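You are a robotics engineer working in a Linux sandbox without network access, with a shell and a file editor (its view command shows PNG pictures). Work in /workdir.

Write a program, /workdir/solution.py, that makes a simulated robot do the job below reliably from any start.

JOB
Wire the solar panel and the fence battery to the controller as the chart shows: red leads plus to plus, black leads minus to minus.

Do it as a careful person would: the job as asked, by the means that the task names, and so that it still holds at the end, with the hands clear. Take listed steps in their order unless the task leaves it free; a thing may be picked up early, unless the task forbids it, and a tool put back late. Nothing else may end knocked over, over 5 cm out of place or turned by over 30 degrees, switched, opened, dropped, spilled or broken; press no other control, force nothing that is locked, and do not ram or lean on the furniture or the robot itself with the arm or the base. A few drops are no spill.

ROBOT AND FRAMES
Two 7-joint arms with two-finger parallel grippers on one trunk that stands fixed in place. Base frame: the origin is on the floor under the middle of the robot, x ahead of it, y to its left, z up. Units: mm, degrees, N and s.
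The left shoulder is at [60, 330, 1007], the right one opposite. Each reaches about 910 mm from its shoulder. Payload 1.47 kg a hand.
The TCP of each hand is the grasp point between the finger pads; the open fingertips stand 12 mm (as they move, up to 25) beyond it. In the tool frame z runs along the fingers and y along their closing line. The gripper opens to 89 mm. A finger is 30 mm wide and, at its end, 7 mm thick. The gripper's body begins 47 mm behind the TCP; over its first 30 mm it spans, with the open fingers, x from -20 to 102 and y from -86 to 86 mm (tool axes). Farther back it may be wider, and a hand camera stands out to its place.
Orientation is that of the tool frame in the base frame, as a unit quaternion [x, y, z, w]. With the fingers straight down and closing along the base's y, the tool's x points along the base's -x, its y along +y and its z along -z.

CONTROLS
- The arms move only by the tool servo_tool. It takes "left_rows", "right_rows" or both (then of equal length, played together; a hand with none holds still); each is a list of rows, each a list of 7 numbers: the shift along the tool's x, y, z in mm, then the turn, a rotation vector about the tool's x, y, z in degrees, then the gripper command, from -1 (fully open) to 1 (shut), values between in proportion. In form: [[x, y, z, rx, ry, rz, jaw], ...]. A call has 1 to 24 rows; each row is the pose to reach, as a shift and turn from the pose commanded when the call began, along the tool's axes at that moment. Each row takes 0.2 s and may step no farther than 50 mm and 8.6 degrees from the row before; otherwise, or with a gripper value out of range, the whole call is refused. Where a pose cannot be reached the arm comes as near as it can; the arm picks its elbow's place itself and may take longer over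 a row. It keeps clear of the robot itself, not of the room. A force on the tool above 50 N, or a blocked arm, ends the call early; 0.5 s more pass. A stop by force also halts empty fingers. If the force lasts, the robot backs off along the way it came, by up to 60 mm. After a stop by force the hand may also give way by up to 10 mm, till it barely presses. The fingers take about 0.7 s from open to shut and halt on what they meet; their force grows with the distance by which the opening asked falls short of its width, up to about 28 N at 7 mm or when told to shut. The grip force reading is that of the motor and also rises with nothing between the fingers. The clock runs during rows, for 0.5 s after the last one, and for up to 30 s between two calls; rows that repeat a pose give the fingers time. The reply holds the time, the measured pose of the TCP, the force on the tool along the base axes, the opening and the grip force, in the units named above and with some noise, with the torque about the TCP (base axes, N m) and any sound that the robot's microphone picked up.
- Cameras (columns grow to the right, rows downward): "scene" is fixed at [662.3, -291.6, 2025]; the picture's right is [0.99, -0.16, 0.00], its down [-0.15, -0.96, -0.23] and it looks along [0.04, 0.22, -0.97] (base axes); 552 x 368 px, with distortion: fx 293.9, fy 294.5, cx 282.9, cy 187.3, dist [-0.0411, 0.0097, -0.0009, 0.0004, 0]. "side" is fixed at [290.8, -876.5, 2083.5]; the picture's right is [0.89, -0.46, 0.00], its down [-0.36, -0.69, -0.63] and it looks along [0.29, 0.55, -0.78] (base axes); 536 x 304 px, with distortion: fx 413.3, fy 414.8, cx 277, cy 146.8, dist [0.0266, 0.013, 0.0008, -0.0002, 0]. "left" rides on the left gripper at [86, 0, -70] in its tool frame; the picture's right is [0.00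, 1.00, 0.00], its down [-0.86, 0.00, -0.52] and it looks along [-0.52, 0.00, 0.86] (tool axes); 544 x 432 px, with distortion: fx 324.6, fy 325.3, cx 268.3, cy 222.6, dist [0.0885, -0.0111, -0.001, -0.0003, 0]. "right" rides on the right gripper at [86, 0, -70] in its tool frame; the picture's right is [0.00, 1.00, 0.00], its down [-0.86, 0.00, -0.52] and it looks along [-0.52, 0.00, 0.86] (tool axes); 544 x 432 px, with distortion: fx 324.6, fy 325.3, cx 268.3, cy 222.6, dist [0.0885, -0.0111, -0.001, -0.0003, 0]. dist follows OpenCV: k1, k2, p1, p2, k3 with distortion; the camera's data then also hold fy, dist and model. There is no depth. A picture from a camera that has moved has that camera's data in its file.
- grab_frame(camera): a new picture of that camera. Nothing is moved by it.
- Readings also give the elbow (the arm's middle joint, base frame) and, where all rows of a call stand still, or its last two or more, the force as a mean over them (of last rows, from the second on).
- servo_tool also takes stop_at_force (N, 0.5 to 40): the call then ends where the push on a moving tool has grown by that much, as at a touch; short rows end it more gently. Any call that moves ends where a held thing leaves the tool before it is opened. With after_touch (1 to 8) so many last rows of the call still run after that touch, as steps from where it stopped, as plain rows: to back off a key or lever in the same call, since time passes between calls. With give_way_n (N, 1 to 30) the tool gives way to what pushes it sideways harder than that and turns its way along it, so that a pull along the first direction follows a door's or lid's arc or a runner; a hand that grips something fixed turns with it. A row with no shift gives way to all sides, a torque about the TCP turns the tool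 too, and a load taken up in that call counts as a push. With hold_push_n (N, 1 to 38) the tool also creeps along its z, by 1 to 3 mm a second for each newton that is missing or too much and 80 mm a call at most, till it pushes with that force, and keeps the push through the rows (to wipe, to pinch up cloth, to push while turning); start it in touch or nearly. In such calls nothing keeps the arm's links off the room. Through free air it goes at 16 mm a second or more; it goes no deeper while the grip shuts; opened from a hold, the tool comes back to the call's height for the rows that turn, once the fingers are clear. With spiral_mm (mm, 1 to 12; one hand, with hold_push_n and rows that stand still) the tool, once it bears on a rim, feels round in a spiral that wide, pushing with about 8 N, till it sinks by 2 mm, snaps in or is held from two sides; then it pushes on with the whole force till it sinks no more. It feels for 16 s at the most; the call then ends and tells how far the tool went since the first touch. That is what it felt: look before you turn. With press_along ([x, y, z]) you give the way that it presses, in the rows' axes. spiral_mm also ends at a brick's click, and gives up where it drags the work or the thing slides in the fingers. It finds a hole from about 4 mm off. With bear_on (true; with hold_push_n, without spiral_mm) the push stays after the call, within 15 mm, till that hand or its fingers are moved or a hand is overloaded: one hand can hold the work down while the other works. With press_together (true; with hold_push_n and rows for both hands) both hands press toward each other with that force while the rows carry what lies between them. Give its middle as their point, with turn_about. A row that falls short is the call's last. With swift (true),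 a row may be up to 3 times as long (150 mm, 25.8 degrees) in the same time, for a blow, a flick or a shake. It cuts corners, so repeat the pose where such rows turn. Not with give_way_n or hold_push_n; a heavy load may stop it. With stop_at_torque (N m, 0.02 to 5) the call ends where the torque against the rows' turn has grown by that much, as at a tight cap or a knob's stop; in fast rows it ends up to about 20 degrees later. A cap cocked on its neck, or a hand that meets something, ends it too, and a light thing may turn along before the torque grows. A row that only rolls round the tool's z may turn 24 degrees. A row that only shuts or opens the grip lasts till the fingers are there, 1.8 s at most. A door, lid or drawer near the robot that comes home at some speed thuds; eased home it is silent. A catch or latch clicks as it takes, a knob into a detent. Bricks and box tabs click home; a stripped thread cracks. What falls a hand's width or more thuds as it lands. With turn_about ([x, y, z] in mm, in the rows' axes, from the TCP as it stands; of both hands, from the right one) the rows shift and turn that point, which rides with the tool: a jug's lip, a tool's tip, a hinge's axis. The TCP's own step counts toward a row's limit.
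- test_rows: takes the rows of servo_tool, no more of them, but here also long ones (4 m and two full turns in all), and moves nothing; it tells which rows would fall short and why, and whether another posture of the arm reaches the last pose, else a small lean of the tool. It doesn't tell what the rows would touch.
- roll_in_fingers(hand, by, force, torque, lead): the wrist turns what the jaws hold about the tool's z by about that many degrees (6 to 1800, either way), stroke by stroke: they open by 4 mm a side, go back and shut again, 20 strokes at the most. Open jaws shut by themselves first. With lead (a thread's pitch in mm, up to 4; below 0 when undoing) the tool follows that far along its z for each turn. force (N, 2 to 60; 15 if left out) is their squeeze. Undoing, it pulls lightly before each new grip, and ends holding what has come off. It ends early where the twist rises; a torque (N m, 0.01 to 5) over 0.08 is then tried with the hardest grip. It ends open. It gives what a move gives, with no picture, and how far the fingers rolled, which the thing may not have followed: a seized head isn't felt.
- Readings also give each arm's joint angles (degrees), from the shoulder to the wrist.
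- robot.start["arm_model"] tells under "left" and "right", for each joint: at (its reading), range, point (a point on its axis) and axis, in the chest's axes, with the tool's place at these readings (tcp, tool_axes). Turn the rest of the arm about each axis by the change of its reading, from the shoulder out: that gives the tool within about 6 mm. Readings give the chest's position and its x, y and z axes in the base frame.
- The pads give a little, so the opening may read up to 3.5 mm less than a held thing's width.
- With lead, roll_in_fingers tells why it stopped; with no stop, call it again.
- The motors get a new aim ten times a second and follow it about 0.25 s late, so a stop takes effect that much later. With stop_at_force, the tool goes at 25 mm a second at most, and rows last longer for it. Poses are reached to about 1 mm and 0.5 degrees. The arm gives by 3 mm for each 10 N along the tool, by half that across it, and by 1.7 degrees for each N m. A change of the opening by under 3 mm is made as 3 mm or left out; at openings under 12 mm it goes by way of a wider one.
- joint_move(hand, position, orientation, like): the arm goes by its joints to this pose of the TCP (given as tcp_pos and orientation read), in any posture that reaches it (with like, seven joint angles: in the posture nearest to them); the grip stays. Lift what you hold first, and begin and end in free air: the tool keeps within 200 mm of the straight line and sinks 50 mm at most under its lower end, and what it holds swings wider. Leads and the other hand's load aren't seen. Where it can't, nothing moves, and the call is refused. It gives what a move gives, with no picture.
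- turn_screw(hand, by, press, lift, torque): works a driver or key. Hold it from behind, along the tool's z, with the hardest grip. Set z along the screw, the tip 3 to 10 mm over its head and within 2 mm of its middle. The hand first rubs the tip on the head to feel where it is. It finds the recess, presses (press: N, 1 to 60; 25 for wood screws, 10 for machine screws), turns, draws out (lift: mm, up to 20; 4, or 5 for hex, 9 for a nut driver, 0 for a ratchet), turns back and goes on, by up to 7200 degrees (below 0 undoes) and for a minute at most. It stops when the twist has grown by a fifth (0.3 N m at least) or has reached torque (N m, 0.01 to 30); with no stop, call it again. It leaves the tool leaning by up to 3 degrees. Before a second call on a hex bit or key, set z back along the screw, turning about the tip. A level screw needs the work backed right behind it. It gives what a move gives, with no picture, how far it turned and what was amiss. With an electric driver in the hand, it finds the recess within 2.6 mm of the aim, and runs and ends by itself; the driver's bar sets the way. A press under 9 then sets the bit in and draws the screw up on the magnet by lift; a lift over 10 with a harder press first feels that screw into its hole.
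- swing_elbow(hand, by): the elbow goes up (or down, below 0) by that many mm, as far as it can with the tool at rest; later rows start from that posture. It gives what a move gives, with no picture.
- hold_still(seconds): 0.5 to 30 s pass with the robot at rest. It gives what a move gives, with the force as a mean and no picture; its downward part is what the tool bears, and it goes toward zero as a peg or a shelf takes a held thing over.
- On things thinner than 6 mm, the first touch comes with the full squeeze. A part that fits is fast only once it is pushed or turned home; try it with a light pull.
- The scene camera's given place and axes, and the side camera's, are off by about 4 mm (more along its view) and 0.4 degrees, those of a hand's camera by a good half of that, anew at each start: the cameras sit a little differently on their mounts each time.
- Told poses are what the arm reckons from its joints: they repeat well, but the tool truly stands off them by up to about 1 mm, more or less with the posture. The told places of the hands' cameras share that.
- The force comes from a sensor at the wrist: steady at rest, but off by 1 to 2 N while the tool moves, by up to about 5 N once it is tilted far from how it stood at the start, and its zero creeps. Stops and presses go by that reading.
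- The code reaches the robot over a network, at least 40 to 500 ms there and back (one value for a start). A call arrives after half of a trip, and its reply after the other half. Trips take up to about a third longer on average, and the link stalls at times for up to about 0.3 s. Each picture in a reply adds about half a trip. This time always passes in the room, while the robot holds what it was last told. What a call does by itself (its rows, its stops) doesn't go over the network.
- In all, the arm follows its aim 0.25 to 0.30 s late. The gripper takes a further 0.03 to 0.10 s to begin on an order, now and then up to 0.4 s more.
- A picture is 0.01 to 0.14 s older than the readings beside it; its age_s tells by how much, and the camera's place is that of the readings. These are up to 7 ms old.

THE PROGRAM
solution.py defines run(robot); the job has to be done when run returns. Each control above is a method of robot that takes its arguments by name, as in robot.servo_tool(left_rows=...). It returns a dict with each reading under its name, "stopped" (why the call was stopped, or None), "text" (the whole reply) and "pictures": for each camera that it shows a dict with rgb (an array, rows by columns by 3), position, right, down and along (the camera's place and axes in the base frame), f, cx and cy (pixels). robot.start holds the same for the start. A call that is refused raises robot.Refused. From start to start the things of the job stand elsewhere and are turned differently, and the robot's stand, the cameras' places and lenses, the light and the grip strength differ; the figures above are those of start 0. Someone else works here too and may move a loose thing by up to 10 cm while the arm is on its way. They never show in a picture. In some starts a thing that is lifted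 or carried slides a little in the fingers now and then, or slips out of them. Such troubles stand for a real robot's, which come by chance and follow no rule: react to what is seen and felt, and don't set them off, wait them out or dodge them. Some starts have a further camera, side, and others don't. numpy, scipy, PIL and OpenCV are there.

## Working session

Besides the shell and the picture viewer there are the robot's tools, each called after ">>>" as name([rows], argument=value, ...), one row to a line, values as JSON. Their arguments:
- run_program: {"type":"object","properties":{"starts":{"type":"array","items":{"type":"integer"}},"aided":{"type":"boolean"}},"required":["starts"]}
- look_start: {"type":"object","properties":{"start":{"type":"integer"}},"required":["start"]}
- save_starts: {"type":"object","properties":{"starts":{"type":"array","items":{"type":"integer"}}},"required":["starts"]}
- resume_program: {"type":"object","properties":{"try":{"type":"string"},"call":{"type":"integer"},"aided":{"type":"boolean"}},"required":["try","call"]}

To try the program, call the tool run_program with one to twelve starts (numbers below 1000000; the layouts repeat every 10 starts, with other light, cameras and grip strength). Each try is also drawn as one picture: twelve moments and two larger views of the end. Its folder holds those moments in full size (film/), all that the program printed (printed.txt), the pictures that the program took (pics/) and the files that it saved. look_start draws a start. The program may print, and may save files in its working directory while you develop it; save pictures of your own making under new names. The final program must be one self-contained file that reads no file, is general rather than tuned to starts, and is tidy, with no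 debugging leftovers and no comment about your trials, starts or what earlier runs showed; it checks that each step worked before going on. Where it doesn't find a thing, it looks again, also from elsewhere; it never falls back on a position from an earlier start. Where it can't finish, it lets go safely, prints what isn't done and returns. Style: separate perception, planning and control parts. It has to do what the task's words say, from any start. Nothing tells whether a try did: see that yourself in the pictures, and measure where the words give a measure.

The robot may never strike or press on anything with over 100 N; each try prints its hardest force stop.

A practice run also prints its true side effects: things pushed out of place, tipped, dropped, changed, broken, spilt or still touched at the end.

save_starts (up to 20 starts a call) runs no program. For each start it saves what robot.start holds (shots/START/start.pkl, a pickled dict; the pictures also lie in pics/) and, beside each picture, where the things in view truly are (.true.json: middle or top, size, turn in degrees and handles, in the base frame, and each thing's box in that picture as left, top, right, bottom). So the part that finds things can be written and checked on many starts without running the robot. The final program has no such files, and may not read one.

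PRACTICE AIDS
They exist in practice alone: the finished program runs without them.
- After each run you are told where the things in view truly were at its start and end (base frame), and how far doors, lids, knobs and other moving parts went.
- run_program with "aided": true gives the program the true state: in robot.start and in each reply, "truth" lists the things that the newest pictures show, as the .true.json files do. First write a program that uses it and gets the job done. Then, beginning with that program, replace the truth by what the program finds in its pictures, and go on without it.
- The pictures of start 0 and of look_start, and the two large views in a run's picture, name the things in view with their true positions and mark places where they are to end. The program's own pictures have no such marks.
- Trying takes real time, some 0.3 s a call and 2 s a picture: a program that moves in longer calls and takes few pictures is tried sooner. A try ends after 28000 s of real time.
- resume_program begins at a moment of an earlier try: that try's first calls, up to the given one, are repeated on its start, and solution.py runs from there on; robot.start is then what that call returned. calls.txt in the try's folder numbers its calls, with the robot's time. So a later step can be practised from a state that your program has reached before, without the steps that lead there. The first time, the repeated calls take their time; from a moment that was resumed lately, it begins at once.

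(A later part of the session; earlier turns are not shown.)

```bash
cd /workdir; ls; wc -l src/* ctl.py exp6.py; cat src/a_parts.py
```

```text
ctl.py
exp6.py
kit.py
mont.py
old
pics
rm.py
runs
shots
solution.py
src
start0
t2.py
t3.py
t4.py
tdev.py
tplug.py
view
  183 src/a_parts.py
  213 src/b_perception.py
  135 src/c_leads.py
   49 ctl.py
   44 exp6.py
  624 total
"""Wire the solar panel and the fence battery to the charge controller.

The parts, in order: dimensions and geometry, perception (pictures to poses),
planning (poses to grasps, pushes and paths), control (arm motions) and the job.
Lengths are in mm, angles in degrees, forces in N, all in the robot's base frame.
"""
import itertools
from dataclasses import dataclass

import cv2
import numpy as np
from scipy.spatial.transform import Rotation

# ============================================================================
# Dimensions and geometry
# ============================================================================

UP = np.array([0.0, 0.0, 1.0])
LEFT, RIGHT = 1, -1

SOCKET_HEIGHT = 38.0        # of every socket's axis over the bench
SOCKET_PITCH = 45.0         # plus (red disc, on the left) to minus (black disc)
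CONTROLLER_PAIR = 52.5      # from the controller's middle to that of either socket pair
BATTERY_SIZE = (98.0, 151.0, 106.0)
PLUG_WIDTH = 14.0
PLUG_NOSE = 13.0            # from a plug's middle to the front of its body
PLUG_TIP = 27.0             # ... to the tip of its pin, and back to the end of its boot
CORD_WIDTH = 4.5
CORD_LENGTH = 345.0

CAMERA_PLACE = np.array([86.0, 0.0, -70.0])     # in the tool frame
CAMERA_TILT = 31.0                              # tool tilt at which the camera looks straight down
FULL_OPENING = 89.0


def direction(heading):
    """The level unit vector of a heading, or of each in an array."""
    angle = np.radians(heading)
    return np.stack([np.cos(angle), np.sin(angle), np.zeros_like(angle)], axis=-1)


def heading_of(vector):
    return np.degrees(np.arctan2(vector[..., 1], vector[..., 0]))


def wrapped(angle):
    return (angle + 180.0) % 360.0 - 180.0


def level_frame(heading):
    return np.column_stack([direction(heading), direction(heading + 90.0), UP])


def level_distance(a, b):
    return np.linalg.norm((np.asarray(a) - b)[..., :2], axis=-1)


def at_height(point, height):
    return np.array([point[0], point[1], height])


def make_boxes(*extents):
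    """Boxes from (x0, x1, y0, y1, z0, z1), each as its middle and three half axes."""
    spans = np.array(extents, float).reshape(-1, 3, 2)
    halves = np.abs(spans[..., 1] - spans[..., 0]) / 2
    return np.concatenate([spans.mean(axis=2)[:, None], halves[:, None] * np.eye(3)], axis=1)


def placed(boxes, origin, frame):
    moved = boxes @ frame.T
    moved[:, 0] += origin
    return moved


def corners(boxes):
    signs = np.array(list(itertools.product((-1, 1), repeat=3)))
    return boxes[:, :1] + signs @ boxes[:, 1:]


def box_gap(first, second):
    """The least gap between two sets of boxes, by separating axes; below 0 they overlap."""
    a, b = np.broadcast_arrays(first[:, None], second[None])
    crossed = np.cross(a[:, :, 1:, None], b[:, :, None, 1:]).reshape(*a.shape[:2], 9, 3)
    axes = np.concatenate([a[:, :, 1:], b[:, :, 1:], crossed], axis=2)
    axes /= np.linalg.norm(axes, axis=-1, keepdims=True) + 1e-9
    along = np.abs(np.concatenate([a[:, :, :1] - b[:, :, :1], a[:, :, 1:], b[:, :, 1:]], axis=2)
                   @ axes.swapaxes(2, 3))
    return (along[:, :, 0] - along[:, :, 1:].sum(axis=2)).max(axis=-1).min()


def point_gaps(points, boxes):
    """Each point's distance from the nearest box."""
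    halves = np.linalg.norm(boxes[:, 1:], axis=-1)
    local = np.einsum('nbj,bij->nbi', points[:, None] - boxes[:, 0], boxes[:, 1:]) / halves
    return np.linalg.norm(np.maximum(np.abs(local) - halves, 0), axis=-1).min(axis=1)


def fingertip_reach(opening):
    """How far the fingertips stand beyond the TCP."""
    return 25.0 - 12.5 * (max(opening - 31.0, 0.0) / 58.0) ** 2


def hand_boxes(opening):
    """The hand's shape in the tool frame; the four finger boxes come first."""
    inner, tip = opening / 2, fingertip_reach(opening)
    fingers, links = [], []
    for side in (1, -1):
        fingers += [(-15, 15, side * inner, side * (inner + 7), tip - 10, tip),
                    (-16, 16, side * inner, side * (inner + 15), tip - 45, tip - 10)]
    for spread, low, high in ((31, -20, -28), (42, -28, -36), (52, -36, -65)):
        half = min(inner + spread, 86)
        links.append((-16, 16, -half, half, high, low))
    return make_boxes(*fingers, *links, (-30, 30, -52, 52, -80, -47), (-60, 40, -52, 52, -250, -80),
                      (65, 104, -18, 18, -95, -47))


DEVICE_SHAPES = {   # x into the socket face, y to the left of its middle, z from the bench
    'controller': make_boxes((0, 90, -111, 111, 0, 90), (25, 65, -130, 130, 0, 8)),
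    'panel': make_boxes((0, 60, -56, 56, 0, 90), (10, 50, -75, 75, 0, 8), (50, 115, -78, 78, 0, 90),
                        (115, 180, -78, 78, 0, 150), (180, 250, -78, 78, 0, 215)),
    'battery': make_boxes((0, BATTERY_SIZE[0], -BATTERY_SIZE[1] / 2, BATTERY_SIZE[1] / 2, 0, BATTERY_SIZE[2])),
}
PLUG_SHAPE = make_boxes((-15, PLUG_NOSE, -7, 7, -7, 7), (-PLUG_TIP, PLUG_TIP, -4, 4, -4, 4))


@dataclass
class Plug:
    """A plug's middle, and the heading in which its pin points."""
    middle: np.ndarray
    heading: float
    score: float = 0.0

    @property
    def boot(self):
        return self.middle - PLUG_TIP * direction(self.heading)

    @property
    def boxes(self):
        return placed(PLUG_SHAPE, self.middle, level_frame(self.heading))


@dataclass
class Lead:
    """The plugs of a lead that lie loose, and its cord as a row of points from the first one."""
    plugs: list
    cord: np.ndarray
    score: float = 0.0

    @property
    def points(self):
        tips = [plug.middle + k * direction(plug.heading) for plug in self.plugs for k in (-12, 8, 24)]
        return np.vstack([self.cord, tips])


@dataclass
class Socket:
    """The mouth of a socket, and the heading in which a plug goes in."""
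    mouth: np.ndarray
    heading: float
    colour: str

    @property
    def seated_plug(self):
        return Plug(self.mouth - PLUG_NOSE * direction(self.heading), self.heading)


@dataclass
class Device:
    """A box with sockets: the middle of its socket face at their height, and the heading into it."""
    kind: str
    face: np.ndarray
    heading: float

    @property
    def boxes(self):
        return placed(DEVICE_SHAPES[self.kind], self.face - SOCKET_HEIGHT * UP, level_frame(self.heading))

    def socket(self, colour, pair=0):
        """The plus (red) or minus (black) socket; on the controller, of its LEFT or RIGHT pair."""
        offset = pair * CONTROLLER_PAIR + (0.5 if colour == 'red' else -0.5) * SOCKET_PITCH
        return Socket(self.face + offset * direction(self.heading + 90.0), self.heading, colour)
```

```bash
cd /workdir; cat src/b_perception.py
```

```text
# ============================================================================
# Perception
# ============================================================================

class View:
    """A hand camera's picture, the colour cues drawn from it and what the fingers hide."""

    def __init__(self, picture, tcp, tool, opening, mount_error):
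        self.tcp, self.tool = tcp, tool
        self.position = picture['position'] + tool @ mount_error
        self.axes = np.array([picture['right'], picture['down'], picture['along']], float)
        self.axes /= np.linalg.norm(self.axes, axis=1, keepdims=True)
        self.focal = np.array([picture['f'], picture.get('fy', picture['f'])])
        self.centre = np.array([picture['cx'], picture['cy']])
        self.distortion = np.array(picture.get('dist', np.zeros(5)), float)
        r, g, b = cv2.split(cv2.GaussianBlur(np.asarray(picture['rgb'], np.float32), (0, 0), 0.6))
        total = r + g + b + 30
        self.light = np.log(np.maximum(r, np.maximum(g, b)) + 10)
        self.red = (r - np.maximum(g, b)) / total
        self.yellow = (np.minimum(r, g) - b) / total
        self.green = (g - r) / total
        self.clear = np.ones_like(r)
        self.clear = self.clear_of(placed(hand_boxes(opening)[:4], tcp, tool))

    def project(self, points):
        local = (points - self.position) @ self.axes.T
        plane = np.clip(local[..., :2] / np.maximum(local[..., 2:], 1.0), -1.5, 1.5)
        x, y = plane[..., 0], plane[..., 1]
        k1, k2, p1, p2, k3 = self.distortion
        r2 = x * x + y * y
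        radial = 1 + r2 * (k1 + r2 * (k2 + r2 * k3))
        bent = np.stack([x * radial + 2 * p1 * x * y + p2 * (r2 + 2 * x * x),
                         y * radial + 2 * p2 * x * y + p1 * (r2 + 2 * y * y)], axis=-1)
        return bent * self.focal + self.centre

    def point_at(self, pixel, height):
        """Where a pixel's ray meets a level plane."""
        plane = ((np.asarray(pixel, float) - self.centre) / self.focal).reshape(1, 1, 2)
        ray = np.append(cv2.undistortPoints(plane, np.eye(3), self.distortion).ravel(), 1.0) @ self.axes
        return self.position + ray * (height - self.position[2]) / ray[2]

    def sample(self, points, *images):
        """The images' values where an array (rows, columns, 3) of points shows; 0 outside the picture."""
        pixels = self.project(points).astype(np.float32)
        return [cv2.remap(image, pixels, None, cv2.INTER_LINEAR) for image in images]

    def clear_of(self, boxes):
        """A mask that is 1 where neither the fingers nor these boxes show."""
        clear = self.clear.copy()
        for outline in self.project(corners(boxes)):
            cv2.fillConvexPoly(clear, cv2.convexHull(np.round(outline).astype(np.int32)), 0)
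        return cv2.erode(clear, np.ones((3, 3)), borderValue=0)

    def blobs(self, mask, least):
        """The middles of a mask's patches of at least so many pixels, the largest first."""
        _, _, stats, middles = cv2.connectedComponentsWithStats((mask & (self.clear > 0)).astype(np.uint8))
        areas = stats[1:, cv2.CC_STAT_AREA]
        return [middles[1 + i] for i in np.argsort(-areas) if areas[i] >= least]


def spread(poses, local):
    """Model points at each of many poses (x, y, z, heading): an array (poses, points, 3)."""
    ahead, left = direction(poses[:, 3])[:, None], direction(poses[:, 3] + 90.0)[:, None]
    return poses[:, None, :3] + local[:, :1] * ahead + local[:, 1:2] * left + local[:, 2:] * UP


def best_pose(score, pose, steps, counts):
    """The best of a grid of poses around one, with so many steps to each side, and its score."""
    offsets = [step * np.arange(-count, count + 1) for step, count in zip(steps, counts)]
    poses = np.asarray(pose, float) + np.stack(np.meshgrid(*offsets), axis=-1).reshape(-1, len(steps))
    scores = score(poses)
    return poses[scores.argmax()], scores.max()


def polished(score, pose, steps, rounds=3):
    """A pose refined on ever finer grids, and its score; a step of 0 keeps that coordinate."""
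    steps = np.array(steps, float)
    value = -np.inf
    for _ in range(rounds):
        for _ in range(8):
            before = value
            pose, value = best_pose(score, pose, steps, np.where(steps > 0, 2, 0))
            if value <= before:
                break
        steps /= 2
    return pose, value


def outline(*edges):
    """Points along straight edges (start, end, outward normal, count), and the normal at each."""
    points = np.vstack([np.linspace(start, end, count) for start, end, _, count in edges])
    normals = np.vstack([np.tile(normal, (count, 1)) for _, _, normal, count in edges])
    return points, normals.astype(float)


# ---- The camera's place on its mount ---------------------------------------

OPEN_FINGER_EDGES = outline(*[edge for s in (1, -1) for edge in (
    ((16, s * 47, 11.7), (16, s * 50, 11.7), (0, 0, 1), 6),
    ((16, s * 51.4, 10), (16, s * 51.4, 1), (0, s, 0), 6),
    ((11, s * 44.4, 11), (-9, s * 44.4, 11), (0, -s, 0), 6),
    ((-14, s * 44.4, 6), (-14, s * 44.4, -13), (0, -s, 0), 6))])


def mount_error(views):
    """How far the camera truly sits from its told place (tool frame), from where the open fingers show."""
    points, normals = OPEN_FINGER_EDGES

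    def scorer(band):
        def score(errors):
            total = 0.0
            for view in views:
                inner, outer = (view.sample(view.tcp + (points + k * band * normals - errors[:, None]) @ view.tool.T,
                                            view.light)[0] for k in (-1, 1))
                total += np.tanh(np.abs(outer - inner) / 0.5).mean(axis=1)
            return total / len(views)
        return score

    error, _ = best_pose(scorer(1.5), np.zeros(3), (1, 1, 1), (8, 8, 8))
    return polished(scorer(0.6), error, (0.5, 0.5, 0.5))


# ---- Sockets and devices ---------------------------------------------------

DISC_RADIUS = 13.0
DISC_RIM = np.array([(0, np.sin(a), np.cos(a)) for a in np.radians(np.arange(30, 331, 20))])
PAIR_DISCS = (('red', SOCKET_PITCH / 2), ('black', -SOCKET_PITCH / 2))


def disc_score(views, discs, band):
    """A score, 0 to 1, for poses of a face: how clearly the rims of its discs show."""
    def score(poses):
        total = 0.0
        for view, (colour, offset) in itertools.product(views, discs):
            cue = view.red / 0.15 if colour == 'red' else view.light / -0.45
            (inner, seen_in), (outer, seen_out) = (
                view.sample(spread(poses, DISC_RIM * (DISC_RADIUS + k * band) + (0, offset, 0)), cue, view.clear)
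                for k in (-1, 1))
            total += (np.tanh(inner - outer) * seen_in * seen_out).mean(axis=1)
        return total / (len(views) * len(discs))
    return score


def socket_pairs(view, heights):
    """The poses (x, y, z, heading) of all red discs in a view that have a black one to their right."""
    coarse, fine = disc_score([view], PAIR_DISCS, 3.5), disc_score([view], PAIR_DISCS, 1.5)
    pairs = []
    for pixel in view.blobs(view.red > 0.15, 40)[:20]:
        poses = np.array([[*(view.point_at(pixel, z) - PAIR_DISCS[0][1] * direction(heading + 90.0)), heading]
                          for z in heights for heading in np.arange(-180.0, 180.0, 5.0)])
        facing = np.einsum('ij,ij->i', poses[:, :3] - view.position, direction(poses[:, 3])) > 30
        pose, _ = polished(coarse, poses[(coarse(poses) * facing).argmax()], (1.5, 1.5, 0, 3), 2)
        pose, value = polished(fine, pose, (0.8, 0.8, 0, 1.5), 2)
        if value > 0.55:
            pairs.append((value, pose))
    return [pose for _, pose in sorted(pairs, key=lambda pair: -pair[0])]


def device_behind(view, pose):
    """The device that a socket pair belongs to, told by its colours; None if they are unclear."""
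    def colours(points):
        return view.sample(spread(pose[None], np.array(points, float)), view.yellow, view.green, view.clear)

    yellow, _, seen = colours([(0, y, z) for y in (-45, 0, 45) for z in (-22, -10, 5)])
    if np.median(yellow) > 0.1:
        return Device('battery', pose[:3], pose[3])
    greens = {}
    for pair in (LEFT, 0, RIGHT):
        _, green, seen = colours([(x, y - pair * 100, 50) for x in (6, 12, 18) for y in (-12, 0, 12)])
        greens[pair] = np.median(green) > 0.05 if seen.min() > 0.5 else None
    if greens[0] is None or (greens[0] and bool(greens[LEFT]) == bool(greens[RIGHT])):
        return None
    if not greens[0]:
        return Device('panel', pose[:3], pose[3])
    pair = LEFT if greens[LEFT] else RIGHT
    return Device('controller', pose[:3] - pair * CONTROLLER_PAIR * direction(pose[3] + 90.0), pose[3])


def fitted_device(device, views, free_height=False):
    """A device's pose refined on all its discs in several views."""
    pairs = (LEFT, RIGHT) if device.kind == 'controller' else (0,)
    discs = [(colour, pair * CONTROLLER_PAIR + offset) for pair in pairs for colour, offset in PAIR_DISCS]
    pose = [*device.face, device.heading]
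    for band, size in ((3.5, 2.0), (2.5, 1.0), (1.5, 0.8)):
        pose, _ = polished(disc_score(views, discs, band), pose, (size, size, size * free_height, size))
    return Device(device.kind, pose[:3], pose[3])


def find_devices(views, heights):
    """The devices that the views show, by kind. Given several socket heights to try, it measures that too."""
    found = {}
    for view in views:
        for pose in socket_pairs(view, heights):
            device = device_behind(view, pose)
            if device is not None:
                found.setdefault(device.kind, device)
    return {kind: fitted_device(device, views, len(heights) > 1) for kind, device in found.items()}


def find_socket(view, socket):
    """A free socket's pose refined from a near view; None if it is not about where it should be."""
    discs = [(socket.colour, 0.0)]
    pose, _ = best_pose(disc_score([view], discs, 3.0), [*socket.mouth, socket.heading], (1.5, 2, 0, 0), (5, 6, 0, 0))
    pose, value = polished(disc_score([view], discs, 1.5), pose, (0.8, 0.8, 0, 0))
    return Socket(pose[:3], socket.heading, socket.colour) if value > 0.45 else None


def yellow_spot(view, height):
    """The place of the largest yellow patch in a view, or None."""
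    patches = view.blobs(view.yellow > 0.15, 150)
    return view.point_at(patches[0], height) if patches else None
```

```bash
cd /workdir; cat src/c_leads.py
```

```text
# ---- Plugs and cords -------------------------------------------------------

CELL = 1.5
CORD_STEP = 7.5
BODY_EDGES = outline(*[edge for s in (1, -1) for edge in (
    ((-13, s * 7, 0), (11, s * 7, 0), (0, s, 0), 10),
    ((PLUG_NOSE, s * 3.5, 0), (PLUG_NOSE, s * 5, 0), (1, 0, 0), 3),
    ((-15, s * 5.5, 0), (-15, s * 5.5, 0), (-1, 0, 0), 1))])
BOOT_EDGES = outline(*[((-17, s * 4.2, 0), (-26, s * 3.2, 0), (0, s, 0), 4) for s in (1, -1)])
PIN_EDGES = outline(*[((16, s * 2, 0), (25, s * 2, 0), (0, s, 0), 4) for s in (1, -1)])


def grid_points(xs, ys, z=0.0):
    return np.array([(x, y, z) for x in xs for y in ys], float)


def edge_marks(view, poses, edges, lift=0.0, by_colour=False, band=1.2):
    """For each pose and edge point, up to 1: how clearly an edge, or a red one, shows there."""
    points, normals = edges
    inner, middle, outer = (view.sample(spread(poses, points + lift * UP + k * band * normals),
                                        view.red if by_colour else view.light)[0] for k in (-1, 0, 1))
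    return np.tanh((inner - outer) / 0.12 if by_colour else (np.abs(inner - middle) + np.abs(middle - outer)) / 0.5)


def plug_score(view, colour):
    """A score for poses of a lying plug: a clear outline round an even top, which its shadow lacks."""
    red = colour == 'red'
    top = grid_points(np.linspace(-11, 9, 8), np.linspace(-3, 3, 5), PLUG_WIDTH / 2)

    def score(poses):
        points, normals = BODY_EDGES
        outward = spread(poses, normals) - poses[:, None, :3]
        faces_camera = ((view.position - spread(poses, points)) * outward).sum(axis=-1) > 0
        body = np.maximum(edge_marks(view, poses, BODY_EDGES, 6, red),
                          edge_marks(view, poses, BODY_EDGES, -5.5, red) * faces_camera)
        marks = np.hstack([body, edge_marks(view, poses, BOOT_EDGES, 0, red), edge_marks(view, poses, PIN_EDGES)])
        uneven = np.ptp(view.sample(spread(poses, top), view.light)[0].reshape(len(poses), 8, 5), axis=2)
        return marks.mean(axis=1) - 0.3 * np.tanh(uneven / 0.5).mean(axis=1)
    return score


class BenchMap:
    """A view redrawn as from straight above, with an 'ink' that marks thin things of one colour."""

    def __init__(self, view, colour, bench, obstacles, area):
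        self.view, self.colour, self.bench = view, colour, bench
        self.origin = np.array([area[0], area[2]], float)
        x, y = np.meshgrid(np.arange(area[0], area[1], CELL), np.arange(area[2], area[3], CELL), indexing='ij')
        light, red, self.clear = view.sample(np.dstack([x, y, np.full_like(x, bench + 6)]),
                                             view.light, view.red, view.clear_of(obstacles))
        brush = cv2.getStructuringElement(cv2.MORPH_ELLIPSE, (23, 23))
        ink = np.tanh(np.maximum(cv2.morphologyEx(red, cv2.MORPH_TOPHAT, brush) - 0.04, 0) / 0.12)
        if colour == 'black':
            ink = (1 - ink) * np.tanh(cv2.morphologyEx(light, cv2.MORPH_BLACKHAT, brush) / 0.5)
        self.ink = ink * self.clear

    def values(self, image, points):
        cells = ((points[..., :2] - self.origin) / CELL)[..., ::-1].astype(np.float32)
        return cv2.remap(image, np.ascontiguousarray(cells), None, cv2.INTER_LINEAR)

    def stroke_end(self, poses):
        """A score for poses of a plug: ink on its body and cord, and none beside or ahead of it."""
        def ink(points):
            return self.values(self.ink, spread(poses, points))

        ahead = 36 * direction(np.linspace(-65.0, 65.0, 19))
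        return (ink(grid_points((-10, -3, 4, 10), (-4, 0, 4))).mean(axis=1)
                + 0.4 * ink(grid_points((-22, -32, -42), (0,))).mean(axis=1)
                - 0.3 * ink(grid_points((-8, 6), (-15, 15))).mean(axis=1) - 0.6 * ink(ahead).max(axis=1))

    def plugs(self, most=6):
        """The likeliest lying plugs, the best first."""
        cells = np.argwhere(cv2.blur(self.ink, (7, 7))[::2, ::2] > 0.35)[:30000]
        if not len(cells):
            return []
        spots = np.column_stack([self.origin + 2 * CELL * cells, np.full(len(cells), self.bench + PLUG_WIDTH / 2)])
        headings = np.arange(-180.0, 180.0, 15.0)
        answers = np.array([self.stroke_end(np.column_stack([spots, np.full(len(spots), heading)]))
                            for heading in headings])
        best, outline_score, found = answers.max(axis=0), plug_score(self.view, self.colour), []

        def score(poses):
            return outline_score(poses) + 0.25 * self.stroke_end(poses)

        while len(found) < most and best.max() > 0.45:
            k = best.argmax()
            best[level_distance(spots, spots[k]) < 20] = 0
            pose, _ = best_pose(score, [*spots[k], headings[answers[:, k].argmax()]], (1.6, 1.6, 0, 7), (8, 8, 0, 3))
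            pose, value = polished(score, pose, (0.8, 0.8, 0, 3), 2)
            found.append(Plug(pose[:3], wrapped(pose[3]), float(value)))
        found.sort(key=lambda plug: -plug.score)
        return [plug for k, plug in enumerate(found)
                if all(level_distance(plug.middle, better.middle) > 13 for better in found[:k])]

    def cord(self, plug, length, goal=None):
        """The cord followed from a plug's boot, to another plug if one is given, and how well it shows."""
        turns = np.array([-24.0, -14.0, -7.0, 0.0, 7.0, 14.0, 24.0])
        paths = at_height(plug.boot, self.bench + CORD_WIDTH / 2)[None, None]
        headings, scores = np.array([plug.heading + 180.0]), np.zeros(1)
        count, ends = int(length / CORD_STEP), []
        for step in range(count + (0 if goal is None else 4)):
            parent = np.repeat(np.arange(len(paths)), len(turns))
            turn = np.tile(turns, len(paths))
            headings = headings[parent] + turn
            tips = paths[parent, -1] + CORD_STEP * direction(headings)
            probes = spread(np.column_stack([tips, headings]),
                            np.array([(x, y, 0.0) for x in (-4, 0) for y in (0, -7, 7)]))
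            ink, seen = self.values(self.ink, probes), self.values(self.clear, probes).mean(axis=1)
            scores = scores[parent] + ink @ np.tile([0.5, -0.2, -0.2], 2) + 0.15 * (1 - seen) - (turn / 45) ** 2
            ranks = scores.copy()
            if goal is not None:
                miss = level_distance(tips, goal.boot)
                ranks -= 0.3 * np.maximum(miss - CORD_STEP * (count + 2 - step), 0)
            order = np.argsort(-ranks)
            cells = np.column_stack([tips[order, :2] // 4, headings[order] % 360 // 12])
            keep = order[np.sort(np.unique(cells, axis=0, return_index=True)[1])[:400]]
            paths = np.concatenate([paths[parent[keep]], tips[keep, None]], axis=1)
            headings, scores = headings[keep], scores[keep]
            if goal is not None and step >= count - 6:
                closed = scores - 0.4 * miss[keep] - 0.05 * np.abs(wrapped(headings - goal.heading))
                ends.append((closed.max() / (step + 1), paths[closed.argmax()]))
        value, path = max(ends, key=lambda end: end[0]) if ends else (scores[0] / count, paths[0])
        return path, value

    def lead(self):
        """The likeliest two plugs that a cord joins, or None."""
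        plugs = [plug for plug in self.plugs() if plug.score > 0.45][:4]
        leads = []
        for first, second in itertools.combinations(plugs, 2):
            if level_distance(first.boot, second.boot) < CORD_LENGTH:
                cord, value = self.cord(first, CORD_LENGTH, second)
                leads.append(Lead([first, second], cord, value + (first.score + second.score) / 2))
        return max(leads, key=lambda lead: lead.score, default=None)
```

```bash
cd /workdir; cat ctl.py exp6.py; cat rm.py mont.py kit.py tdev.py
```

```text
import numpy as np, cv2, pickle
from scipy.spatial.transform import Rotation
UP=np.array([0,0,1.])
def heading_vector(h):
    a=np.radians(h); return np.array([np.cos(a),np.sin(a),0.])
def tool_frame(heading,tilt):
    h=heading_vector(heading); t=np.radians(tilt)
    z=h*np.sin(t)-UP*np.cos(t); x=h*np.cos(t)+UP*np.sin(t)
    return np.column_stack([x,np.cross(z,x),z])
def grip_pose(c,heading,tilt):
    R=tool_frame(heading,tilt)
    corner=np.array(c,float)+heading_vector(heading)*(8-30*np.cos(np.radians(tilt)))-5.5*UP
    return corner-R@[-15,0,25],R
def jaw_for(w): return float(np.clip(1-2*w/89,-1,1))
class Arm:
    def __init__(s,robot,name):
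        s.robot=robot; s.name=name; s.side=1 if name=='left' else -1; s.jaw=-1.; s.read(robot.start)
    def read(s,rep):
        s.rep=rep; s.p=np.array(rep[s.name+'_tcp_pos'],float); s.R=Rotation.from_quat(rep[s.name+'_orientation']).as_matrix()
        s.f=np.array(rep[s.name+'_ft_force']); s.w=rep[s.name+'_width']; s.q=np.array(rep[s.name+'_joint angles'])
        return rep
    def move(s,*poses,step=30,turn=7,rest=0,**kw):
        way=[]; p0,R0=s.p,s.R
        for p,R in poses:
            rv=Rotation.from_matrix(R0.T@R).as_rotvec(degrees=True)
            n=int(max(1,np.ceil(np.linalg.norm(p-p0)/step),np.ceil(np.linalg.norm(rv)/turn)))
            way+=[(p0+(p-p0)*k/n,R0@Rotation.from_rotvec(rv*k/n,degrees=True).as_matrix()) for k in range(1,n+1)]
            p0,R0=p,R
        way+=[(p0,R0)]*rest
        for i in range(0,len(way),24):
            rows=[[*(s.R.T@(p-s.p)).tolist(),*Rotation.from_matrix(s.R.T@R).as_rotvec(degrees=True).tolist(),s.jaw] for p,R in way[i:i+24]]
            rep=s.read(s.robot.servo_tool(**{s.name+'_rows':rows},**kw))
            if rep['stopped'] or np.linalg.norm(s.p-way[i:i+24][-1][0])>12: return False
        return True
    def shift(s,d,**kw): return s.move((s.p+d,s.R),**kw)
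    def grip(s,w):
        s.jaw=jaw_for(w); s.move(rest=2)
    def swing(s,p,heading,tilt):
        az=np.degrees(np.arctan2(p[1]-330*s.side,p[0]-60))
        like=[-s.side*az,10,0,110,0,30,s.side*(heading-az)]
        s.read(s.robot.joint_move(hand=s.name,position=[float(v) for v in p],orientation=Rotation.from_matrix(tool_frame(heading,tilt)).as_quat().tolist(),like=[float(v) for v in like]))
LOG=[]
def snap(robot,cam,tag=''):
    rep=robot.grab_frame(camera=cam); pic=rep['pictures'][cam]
    LOG.append((tag,cam,dict(pic),{k:v for k,v in rep.items() if k!='pictures'}))
    pickle.dump(LOG,open('log.pkl','wb'))
    return rep
def brief(A,tag):
    r=A.rep; print(tag,'t',r['time_s'],'p',A.p,'f',A.f,'w',A.w,'q',np.round(A.q).astype(int),'|',(r['stopped'] or '')[25:70],[l for l in r['text'].split('\n') if l.startswith(('heard','the'))])
def plugs(T,col,side): return [t for t in T if t['name']==col+' plug' and (t['centre'][1]-40)*side>0]
def look_at(A,c,tag):
    R=tool_frame(0,31); A.move((np.array([A.p[0],A.p[1],max(A.p[2],900)]),A.R)); A.move((np.array([min(c[0],830),c[1],1000])-R@[86,0,-70],R),step=45)
    return snap(A.robot,A.name,tag)['truth']
def pick(A,t,tilt):
    h=(t['yaw']+90+180)%360-180; c=np.array(t['centre'],float)
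    p,R=grip_pose(c,h,tilt); A.jaw=jaw_for(31)
    A.move((np.array([*p[:2],900]),R),(p+12*UP,R),step=40); A.move((p-6*UP,R),step=2,stop_at_force=4); brief(A,'touch %.1f'%(A.p[2]-p[2]))
    A.shift(1.5*UP); A.grip(0); z=A.p[2]-p[2]; brief(A,'shut'); return c,h,z
def insert(A,s,h,tilt,dz):
    n=heading_vector(h); p,R=grip_pose(np.array(s)-27*n+dz*UP,h,tilt)
    A.move((p-25*n+10*UP,R),(p-5*n,R),step=15); snap(A.robot,A.name,'near'); A.move((p-4*n,R))
    A.move((p+7*n,R),step=1.5,stop_at_force=7); brief(A,'probe %.1f'%((A.p-p)@n))
    if (A.p-p)@n<2.5:
        A.move(rest=2,hold_push_n=10,spiral_mm=5,press_along=(A.R.T@n).tolist()); brief(A,'spiral %.1f'%((A.p-p)@n))
    for k in range(10):
        A.shift(2*n,step=1,rest=2); brief(A,'   push %.1f'%((A.p-p)@n))
        if 'snap' in A.rep['text'] or -A.f@n>30: break
    print([(t['centre'],t['yaw']) for t in snap(A.robot,A.name,'in')['truth'] if 'batt' in t['name']])
    A.shift(-4*n,step=1,rest=2); brief(A,'pull'); A.shift(2*n)
    A.grip(24); A.shift(-25*n+60*UP,step=15)
def wire(A,col,sa,sb,hb,T,lean,lane,over):
    P=plugs(T,col,A.side); T=look_at(A,np.mean([t['centre'] for t in P],0),'lead')
    P=sorted(plugs(T,col,A.side),key=lambda t:t['centre'][1]*A.side); tilt=20 if P[0]['centre'][0]<790 else 42
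    c,h,dz=pick(A,P[0],tilt)
    way=[([c[0],c[1],800],h),([lane,c[1]-A.side*30,812],-A.side*lean),([lane,sa[1]-A.side*over,812],-A.side*lean),([lane,sa[1],805],0)]
    for k,(q,hh) in enumerate(way):
        A.move(grip_pose(q,hh,tilt),step=20,turn=6)
        if k: print('   tow',k,[(t['centre'],t['yaw']+90) for t in snap(A.robot,'scene','tow')['truth'] if t['name']==col+' plug' and (t['centre'][1]-40)*A.side>0])
    insert(A,sa,0,tilt,dz+0.5)
    T=look_at(A,[600,sa[1]+A.side*190],'second')
    P=[t for t in plugs(T,col,A.side) if t['centre'][2]<770]; print('second',[(t['centre'],t['yaw']+90,t['tilt']) for t in P])
    c,h,dz=pick(A,P[0],20)
    A.move(grip_pose([c[0],c[1],805],h,20),grip_pose(np.array(sb)-60*heading_vector(hb)+25*UP,hb,20),step=20)
    insert(A,sb,hb,20,dz+0.5)
    T=look_at(A,[600,(sa[1]+sb[1])/2],'done'); print([(t['name'],t['centre'],t.get('yaw')) for t in T if 'lead' not in t['name']])
def run(robot):
    L=Arm(robot,'left'); R=Arm(robot,'right')
    L.swing([450,450,1050],10,20); R.swing([450,-450,1050],-10,20)
    T=look_at(R,[650,-200],'b')
    b=[t for t in T if 'batt' in t['name']][0]; hb=b['yaw']+90; n=heading_vector(hb); l=heading_vector(hb+90); f=np.array([*b['centre'][:2],778])-49*n
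    T=look_at(R,[750,-330],'b')
    wire(R,'red',[700,10,778],f+22.5*l,hb,T,30,645,0)
    wire(R,'black',[700,-35,778],f-22.5*l,hb,T,30,645,0)
import sys,cv2,glob
from mont import mont
d=glob.glob('runs/%03d_start%s'%(int(sys.argv[1].split(':')[0]),(sys.argv[1]+':*').split(':')[1]))[0]
a=int(sys.argv[2]) if len(sys.argv)>2 else 1; b=int(sys.argv[3]) if len(sys.argv)>3 else 9999
cols=int(sys.argv[4]) if len(sys.argv)>4 else 4; sc=float(sys.argv[5]) if len(sys.argv)>5 else 0.8
fs=sorted((f for f in glob.glob(d+'/pics/*.png') if a<=int(f.split('/')[-1].split('_')[0])<=b),key=lambda f:int(f.split('/')[-1].split('_')[0]))
ims=[]
for f in fs:
    im=cv2.imread(f)
    pass
    cv2.putText(im,f.split('/')[-1][:-4],(5,im.shape[0]-8),0,0.7,(0,255,255),2); ims.append(im)
print(len(ims)); cv2.imwrite('view/a.png',mont(ims,cols,sc))
import sys,cv2,numpy as np
def mont(ims,cols,scale=1):
    h=max(i.shape[0] for i in ims); w=max(i.shape[1] for i in ims)
    rows=(len(ims)+cols-1)//cols
    M=np.zeros((rows*h,cols*w,3),np.uint8)
    for k,i in enumerate(ims):
        M[k//cols*h:k//cols*h+i.shape[0],k%cols*w:k%cols*w+i.shape[1]]=i
    if scale!=1: M=cv2.resize(M,None,fx=scale,fy=scale,interpolation=cv2.INTER_CUBIC if scale>1 else cv2.INTER_AREA)
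    return M
if __name__=='__main__':
    out,cols,scale=sys.argv[1],int(sys.argv[2]),float(sys.argv[3])
    cv2.imwrite(out,mont([cv2.imread(f) for f in sys.argv[4:]],cols,scale))
import numpy as np, cv2, time, pickle
from scipy.spatial.transform import Rotation as Rot
def unit(v):
    v=np.asarray(v,float); return v/np.linalg.norm(v)
def frame(yaw,tilt,flip=False):
    """yaw: heading of fingers' lean (deg); tilt: from straight down towards heading; camera behind unless flip"""
    h=np.array([np.cos(np.radians(yaw)),np.sin(np.radians(yaw)),0]); t=np.radians(tilt)
    z=h*np.sin(t)+np.array([0,0,-np.cos(t)]); x=-(h*np.cos(t)+np.array([0,0,np.sin(t)]))
    if flip: x=-x
    return np.column_stack([x,np.cross(z,x),z])
class Arm:
    def __init__(s,robot,name):
        s.r=robot; s.n=name; s.jaw=-1; s.take(robot.start); s.cp,s.cR=s.p,s.R
    def take(s,rep):
        s.rep=rep; s.p=np.array(rep[s.n+'_tcp_pos'],float); s.R=Rot.from_quat(rep[s.n+'_orientation']).as_matrix()
        s.f=np.array(rep[s.n+'_ft_force']); s.w=rep[s.n+'_width']; s.q=rep.get(s.n+'_joint angles')
    def go(s,p=None,R=None,jaw=None,step=40,astep=8,hold=0,**kw):
        p=s.cp if p is None else np.array(p,float); R=s.cR if R is None else R
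        if jaw is not None: s.jaw=jaw
        while True:
            d=s.cR.T@(p-s.cp); rv=Rot.from_matrix(s.cR.T@R).as_rotvec(degrees=True)
            n=int(max(1,np.ceil(np.linalg.norm(d)/step),np.ceil(np.linalg.norm(rv)/astep)))
            m=min(n,24-hold)
            rows=[[*map(float,d*k/n),*map(float,rv*k/n),s.jaw] for k in range(1,m+1)]
            rows+= [rows[-1]]*hold
            rep=s.r.servo_tool(**{s.n+'_rows':rows},**kw); s.take(rep)
            s.cp=s.cp+s.cR@d*m/n; s.cR=s.cR@Rot.from_rotvec(rv*m/n,degrees=True).as_matrix()
            if rep['stopped'] or np.linalg.norm(s.cp-s.p)>8 or 'hold_push_n' in kw:
                s.cp,s.cR=s.p,s.R; return rep
            if m==n: return rep
LOG=[]
def snap(robot,cam,tag=''):
    rep=robot.grab_frame(camera=cam); pic=rep['pictures'][cam]
    LOG.append((tag,cam,dict(pic),{k:v for k,v in rep.items() if k!='pictures'}))
    pickle.dump(LOG,open('log.pkl','wb'))
    return rep
def project(pic,P):
    P=np.atleast_2d(P).astype(float)-pic['position']
    z=P@pic['along']; x=P@pic['right']/z; y=P@pic['down']/z
    k1,k2,p1,p2,k3=pic['dist']; r2=x*x+y*y; g=1+k1*r2+k2*r2*r2+k3*r2**3
    return np.column_stack([pic['cx']+pic['f']*(x*g+2*p1*x*y+p2*(r2+2*x*x)),pic['cy']+pic['fy']*(y*g+p1*(r2+2*y*y)+2*p2*x*y)])
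def rays(pic,uv):
    K=np.array([[pic['f'],0,pic['cx']],[0,pic['fy'],pic['cy']],[0,0,1]])
    n=cv2.undistortPoints(np.array(uv,float).reshape(-1,1,2),K,np.array(pic['dist'],float)).reshape(-1,2)
    d=n[:,:1]*pic['right']+n[:,1:]*pic['down']+pic['along']
    return d/np.linalg.norm(d,axis=1,keepdims=True)
def onplane(pic,uv,p0,n):
    d=rays(pic,uv); t=(np.array(p0,float)-pic['position'])@n/(d@n); return pic['position']+d*t[:,None]
import pickle,glob,time
exec(open('src/a_parts.py').read()+open('src/b_perception.py').read())
def mkview(pic,w=89,err=np.zeros(3)):
    ax=np.array([pic['right'],pic['down'],pic['along']],float)
    T=np.array([[0,1,0],[-.857,0,-.515],[-.515,0,.857]]); R=ax.T@T
    p=np.array(pic['position'])-R@CAMERA_PLACE
    return View(pic,p,R,w,err)
def cal(L,arm): return mount_error([mkview(p) for tag,cam,p,r in L if tag in('dev','top') and cam==arm])
DS=sorted(glob.glob('runs/00[69]*'))
if __name__=='__main__':
  E=[]
  for d in DS:
    L=pickle.load(open(d+'/log.pkl','rb')); out=d[5:]
    for arm in('left','right'):
        err,sc=cal(L,arm); out+=' e%s %.2f'%(err.round(1),sc); E.append(err)
        V=[mkview(p,89,err) for tag,cam,p,r in L if tag=='dev' and cam==arm]
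        t0=time.time(); F=find_devices(V,np.arange(718,840,8.) if arm=='left' else [778.])
        b=[t for tag,cam,p,r in L for t in r['truth'] if 'batt' in t['name']][0]
        tr={'controller':([700,40,778],0),'panel':([700,243,778],0),'battery':(np.array([*b['centre'][:2],778])-47.5*direction(b['yaw']+90),b['yaw']+90)}
        out+=' |'+''.join(' %s %s %.1f'%(k[0],np.round(v.face-tr[k][0],1),v.heading-tr[k][1]) for k,v in sorted(F.items()))+' %.1fs'%(time.time()-t0)
    print(out)
  print(np.mean(E,0),np.std(E,0))
```

View /workdir/start0/pics/000_scene.png

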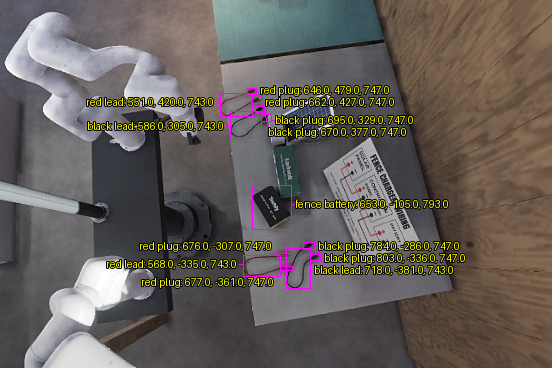

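```bash
cd /workdir; ls runs runs/012_start9 runs/009* | head -80; python - <<'E'
import json,glob
t=json.load(open(glob.glob('shots/1/pics/*scene.true.json')[0]))
print(json.dumps(t)[:3000])
E
```

```text
runs:
002_start1
003_start1
004_start4
005_start1
006_start2
006_start3
009_start1047
009_start11
009_start15
009_start19
009_start20
009_start24
009_start26
009_start28
009_start32
009_start500053
009_start500056
009_start8
010_start1
011_start9
012_start9

runs/009_start1047:
calls.txt
film
film.png
log.pkl
pics
printed.txt
solution.py

runs/009_start11:
calls.txt
film
film.png
log.pkl
pics
printed.txt
solution.py

runs/009_start15:
calls.txt
film
film.png
log.pkl
pics
printed.txt
solution.py

runs/009_start19:
calls.txt
film
film.png
log.pkl
pics
printed.txt
solution.py

runs/009_start20:
calls.txt
film
film.png
log.pkl
pics
printed.txt
solution.py

runs/009_start24:
calls.txt
film
film.png
log.pkl
pics
printed.txt
solution.py

runs/009_start26:
calls.txt
film
{"time_s": 0.0, "things": [{"name": "red lead", "centre": [770.0, 485.0, 743.0], "corners": [[722.0, 524.0, 742.0], [704.0, 478.0, 742.0], [840.0, 432.0, 747.0], [858.0, 483.0, 747.0]], "top_z": 747.0, "box": [178, 183, 208, 192]}, {"name": "red plug", "centre": [881.0, 474.0, 747.0], "size": [14.0, 14.0, 54.0], "yaw": -110.0, "tilt": 90, "foot_top_z": [740.0, 754.0]}, {"name": "red plug", "centre": [863.0, 423.0, 747.0], "size": [14.0, 14.0, 54.0], "yaw": -110.0, "tilt": 90, "foot_top_z": [740.0, 754.0]}, {"name": "black lead", "centre": [542.0, 328.0, 743.0], "corners": [[617.0, 372.0, 747.0], [479.0, 338.0, 742.0], [493.0, 291.0, 742.0], [628.0, 319.0, 747.0]], "top_z": 747.0, "box": [120, 201, 179, 219]}, {"name": "black plug", "centre": [641.0, 377.0, 747.0], "size": [14.0, 14.0, 54.0], "yaw": -78.0, "tilt":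 90, "foot_top_z": [740.0, 754.0], "box": [168, 197, 184, 203]}, {"name": "black plug", "centre": [652.0, 324.0, 747.0], "size": [14.0, 14.0, 54.0], "yaw": -78.0, "tilt": 90, "foot_top_z": [740.0, 754.0], "box": [178, 200, 195, 208]}, {"name": "red lead", "centre": [615.0, -298.0, 743.0], "corners": [[568.0, -255.0, 742.0], [549.0, -301.0, 742.0], [688.0, -347.0, 747.0], [702.0, -295.0, 747.0]], "top_z": 747.0, "box": [276, 280, 373, 312]}, {"name": "red plug", "centre": [726.0, -301.0, 747.0], "size": [14.0, 14.0, 54.0], "yaw": -106.0, "tilt": 90, "foot_top_z": [740.0, 754.0], "box": [357, 274, 385, 285]}, {"name": "red plug", "centre": [712.0, -353.0, 747.0], "size": [14.0, 14.0, 54.0], "yaw": -106.0, "tilt": 90, "foot_top_z": [740.0, 754.0], "box": [372, 287, 401, 299]}, {"name": "black lead", "centre": [665.0, -406.0, 743.0], "corners": [[615.0, -366.0, 742.0], [604.0, -415.0, 742.0], [735.0, -457.0, 747.0], [751.0, -406.0, 747.0]], "top_z": 747.0, "box": [345, 297, 447, 335]}, {"name": "black plug", "centre": [775.0, -414.0, 747.0], "size": [14.0, 14.0, 54.0], "yaw": -108.0, "tilt": 90, "foot_top_z": [740.0, 754.0], "box": [426, 291, 456, 303]}, {"name": "black plug", "centre": [759.0, -465.0, 747.0], "size": [14.0, 14.0, 54.0], "yaw": -108.0, "tilt": 90, "foot_top_z": [740.0, 754.0], "box": [446, 305, 477, 319]}, {"name": "fence battery", "centre": [749.0, -187.0, 793.0], "size": [151.0, 98.0, 106.0], "yaw": -101.0, "tilt": 0, "foot_top_z": [740.0, 846.0], "box": [301, 196, 383, 276]}]}
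```

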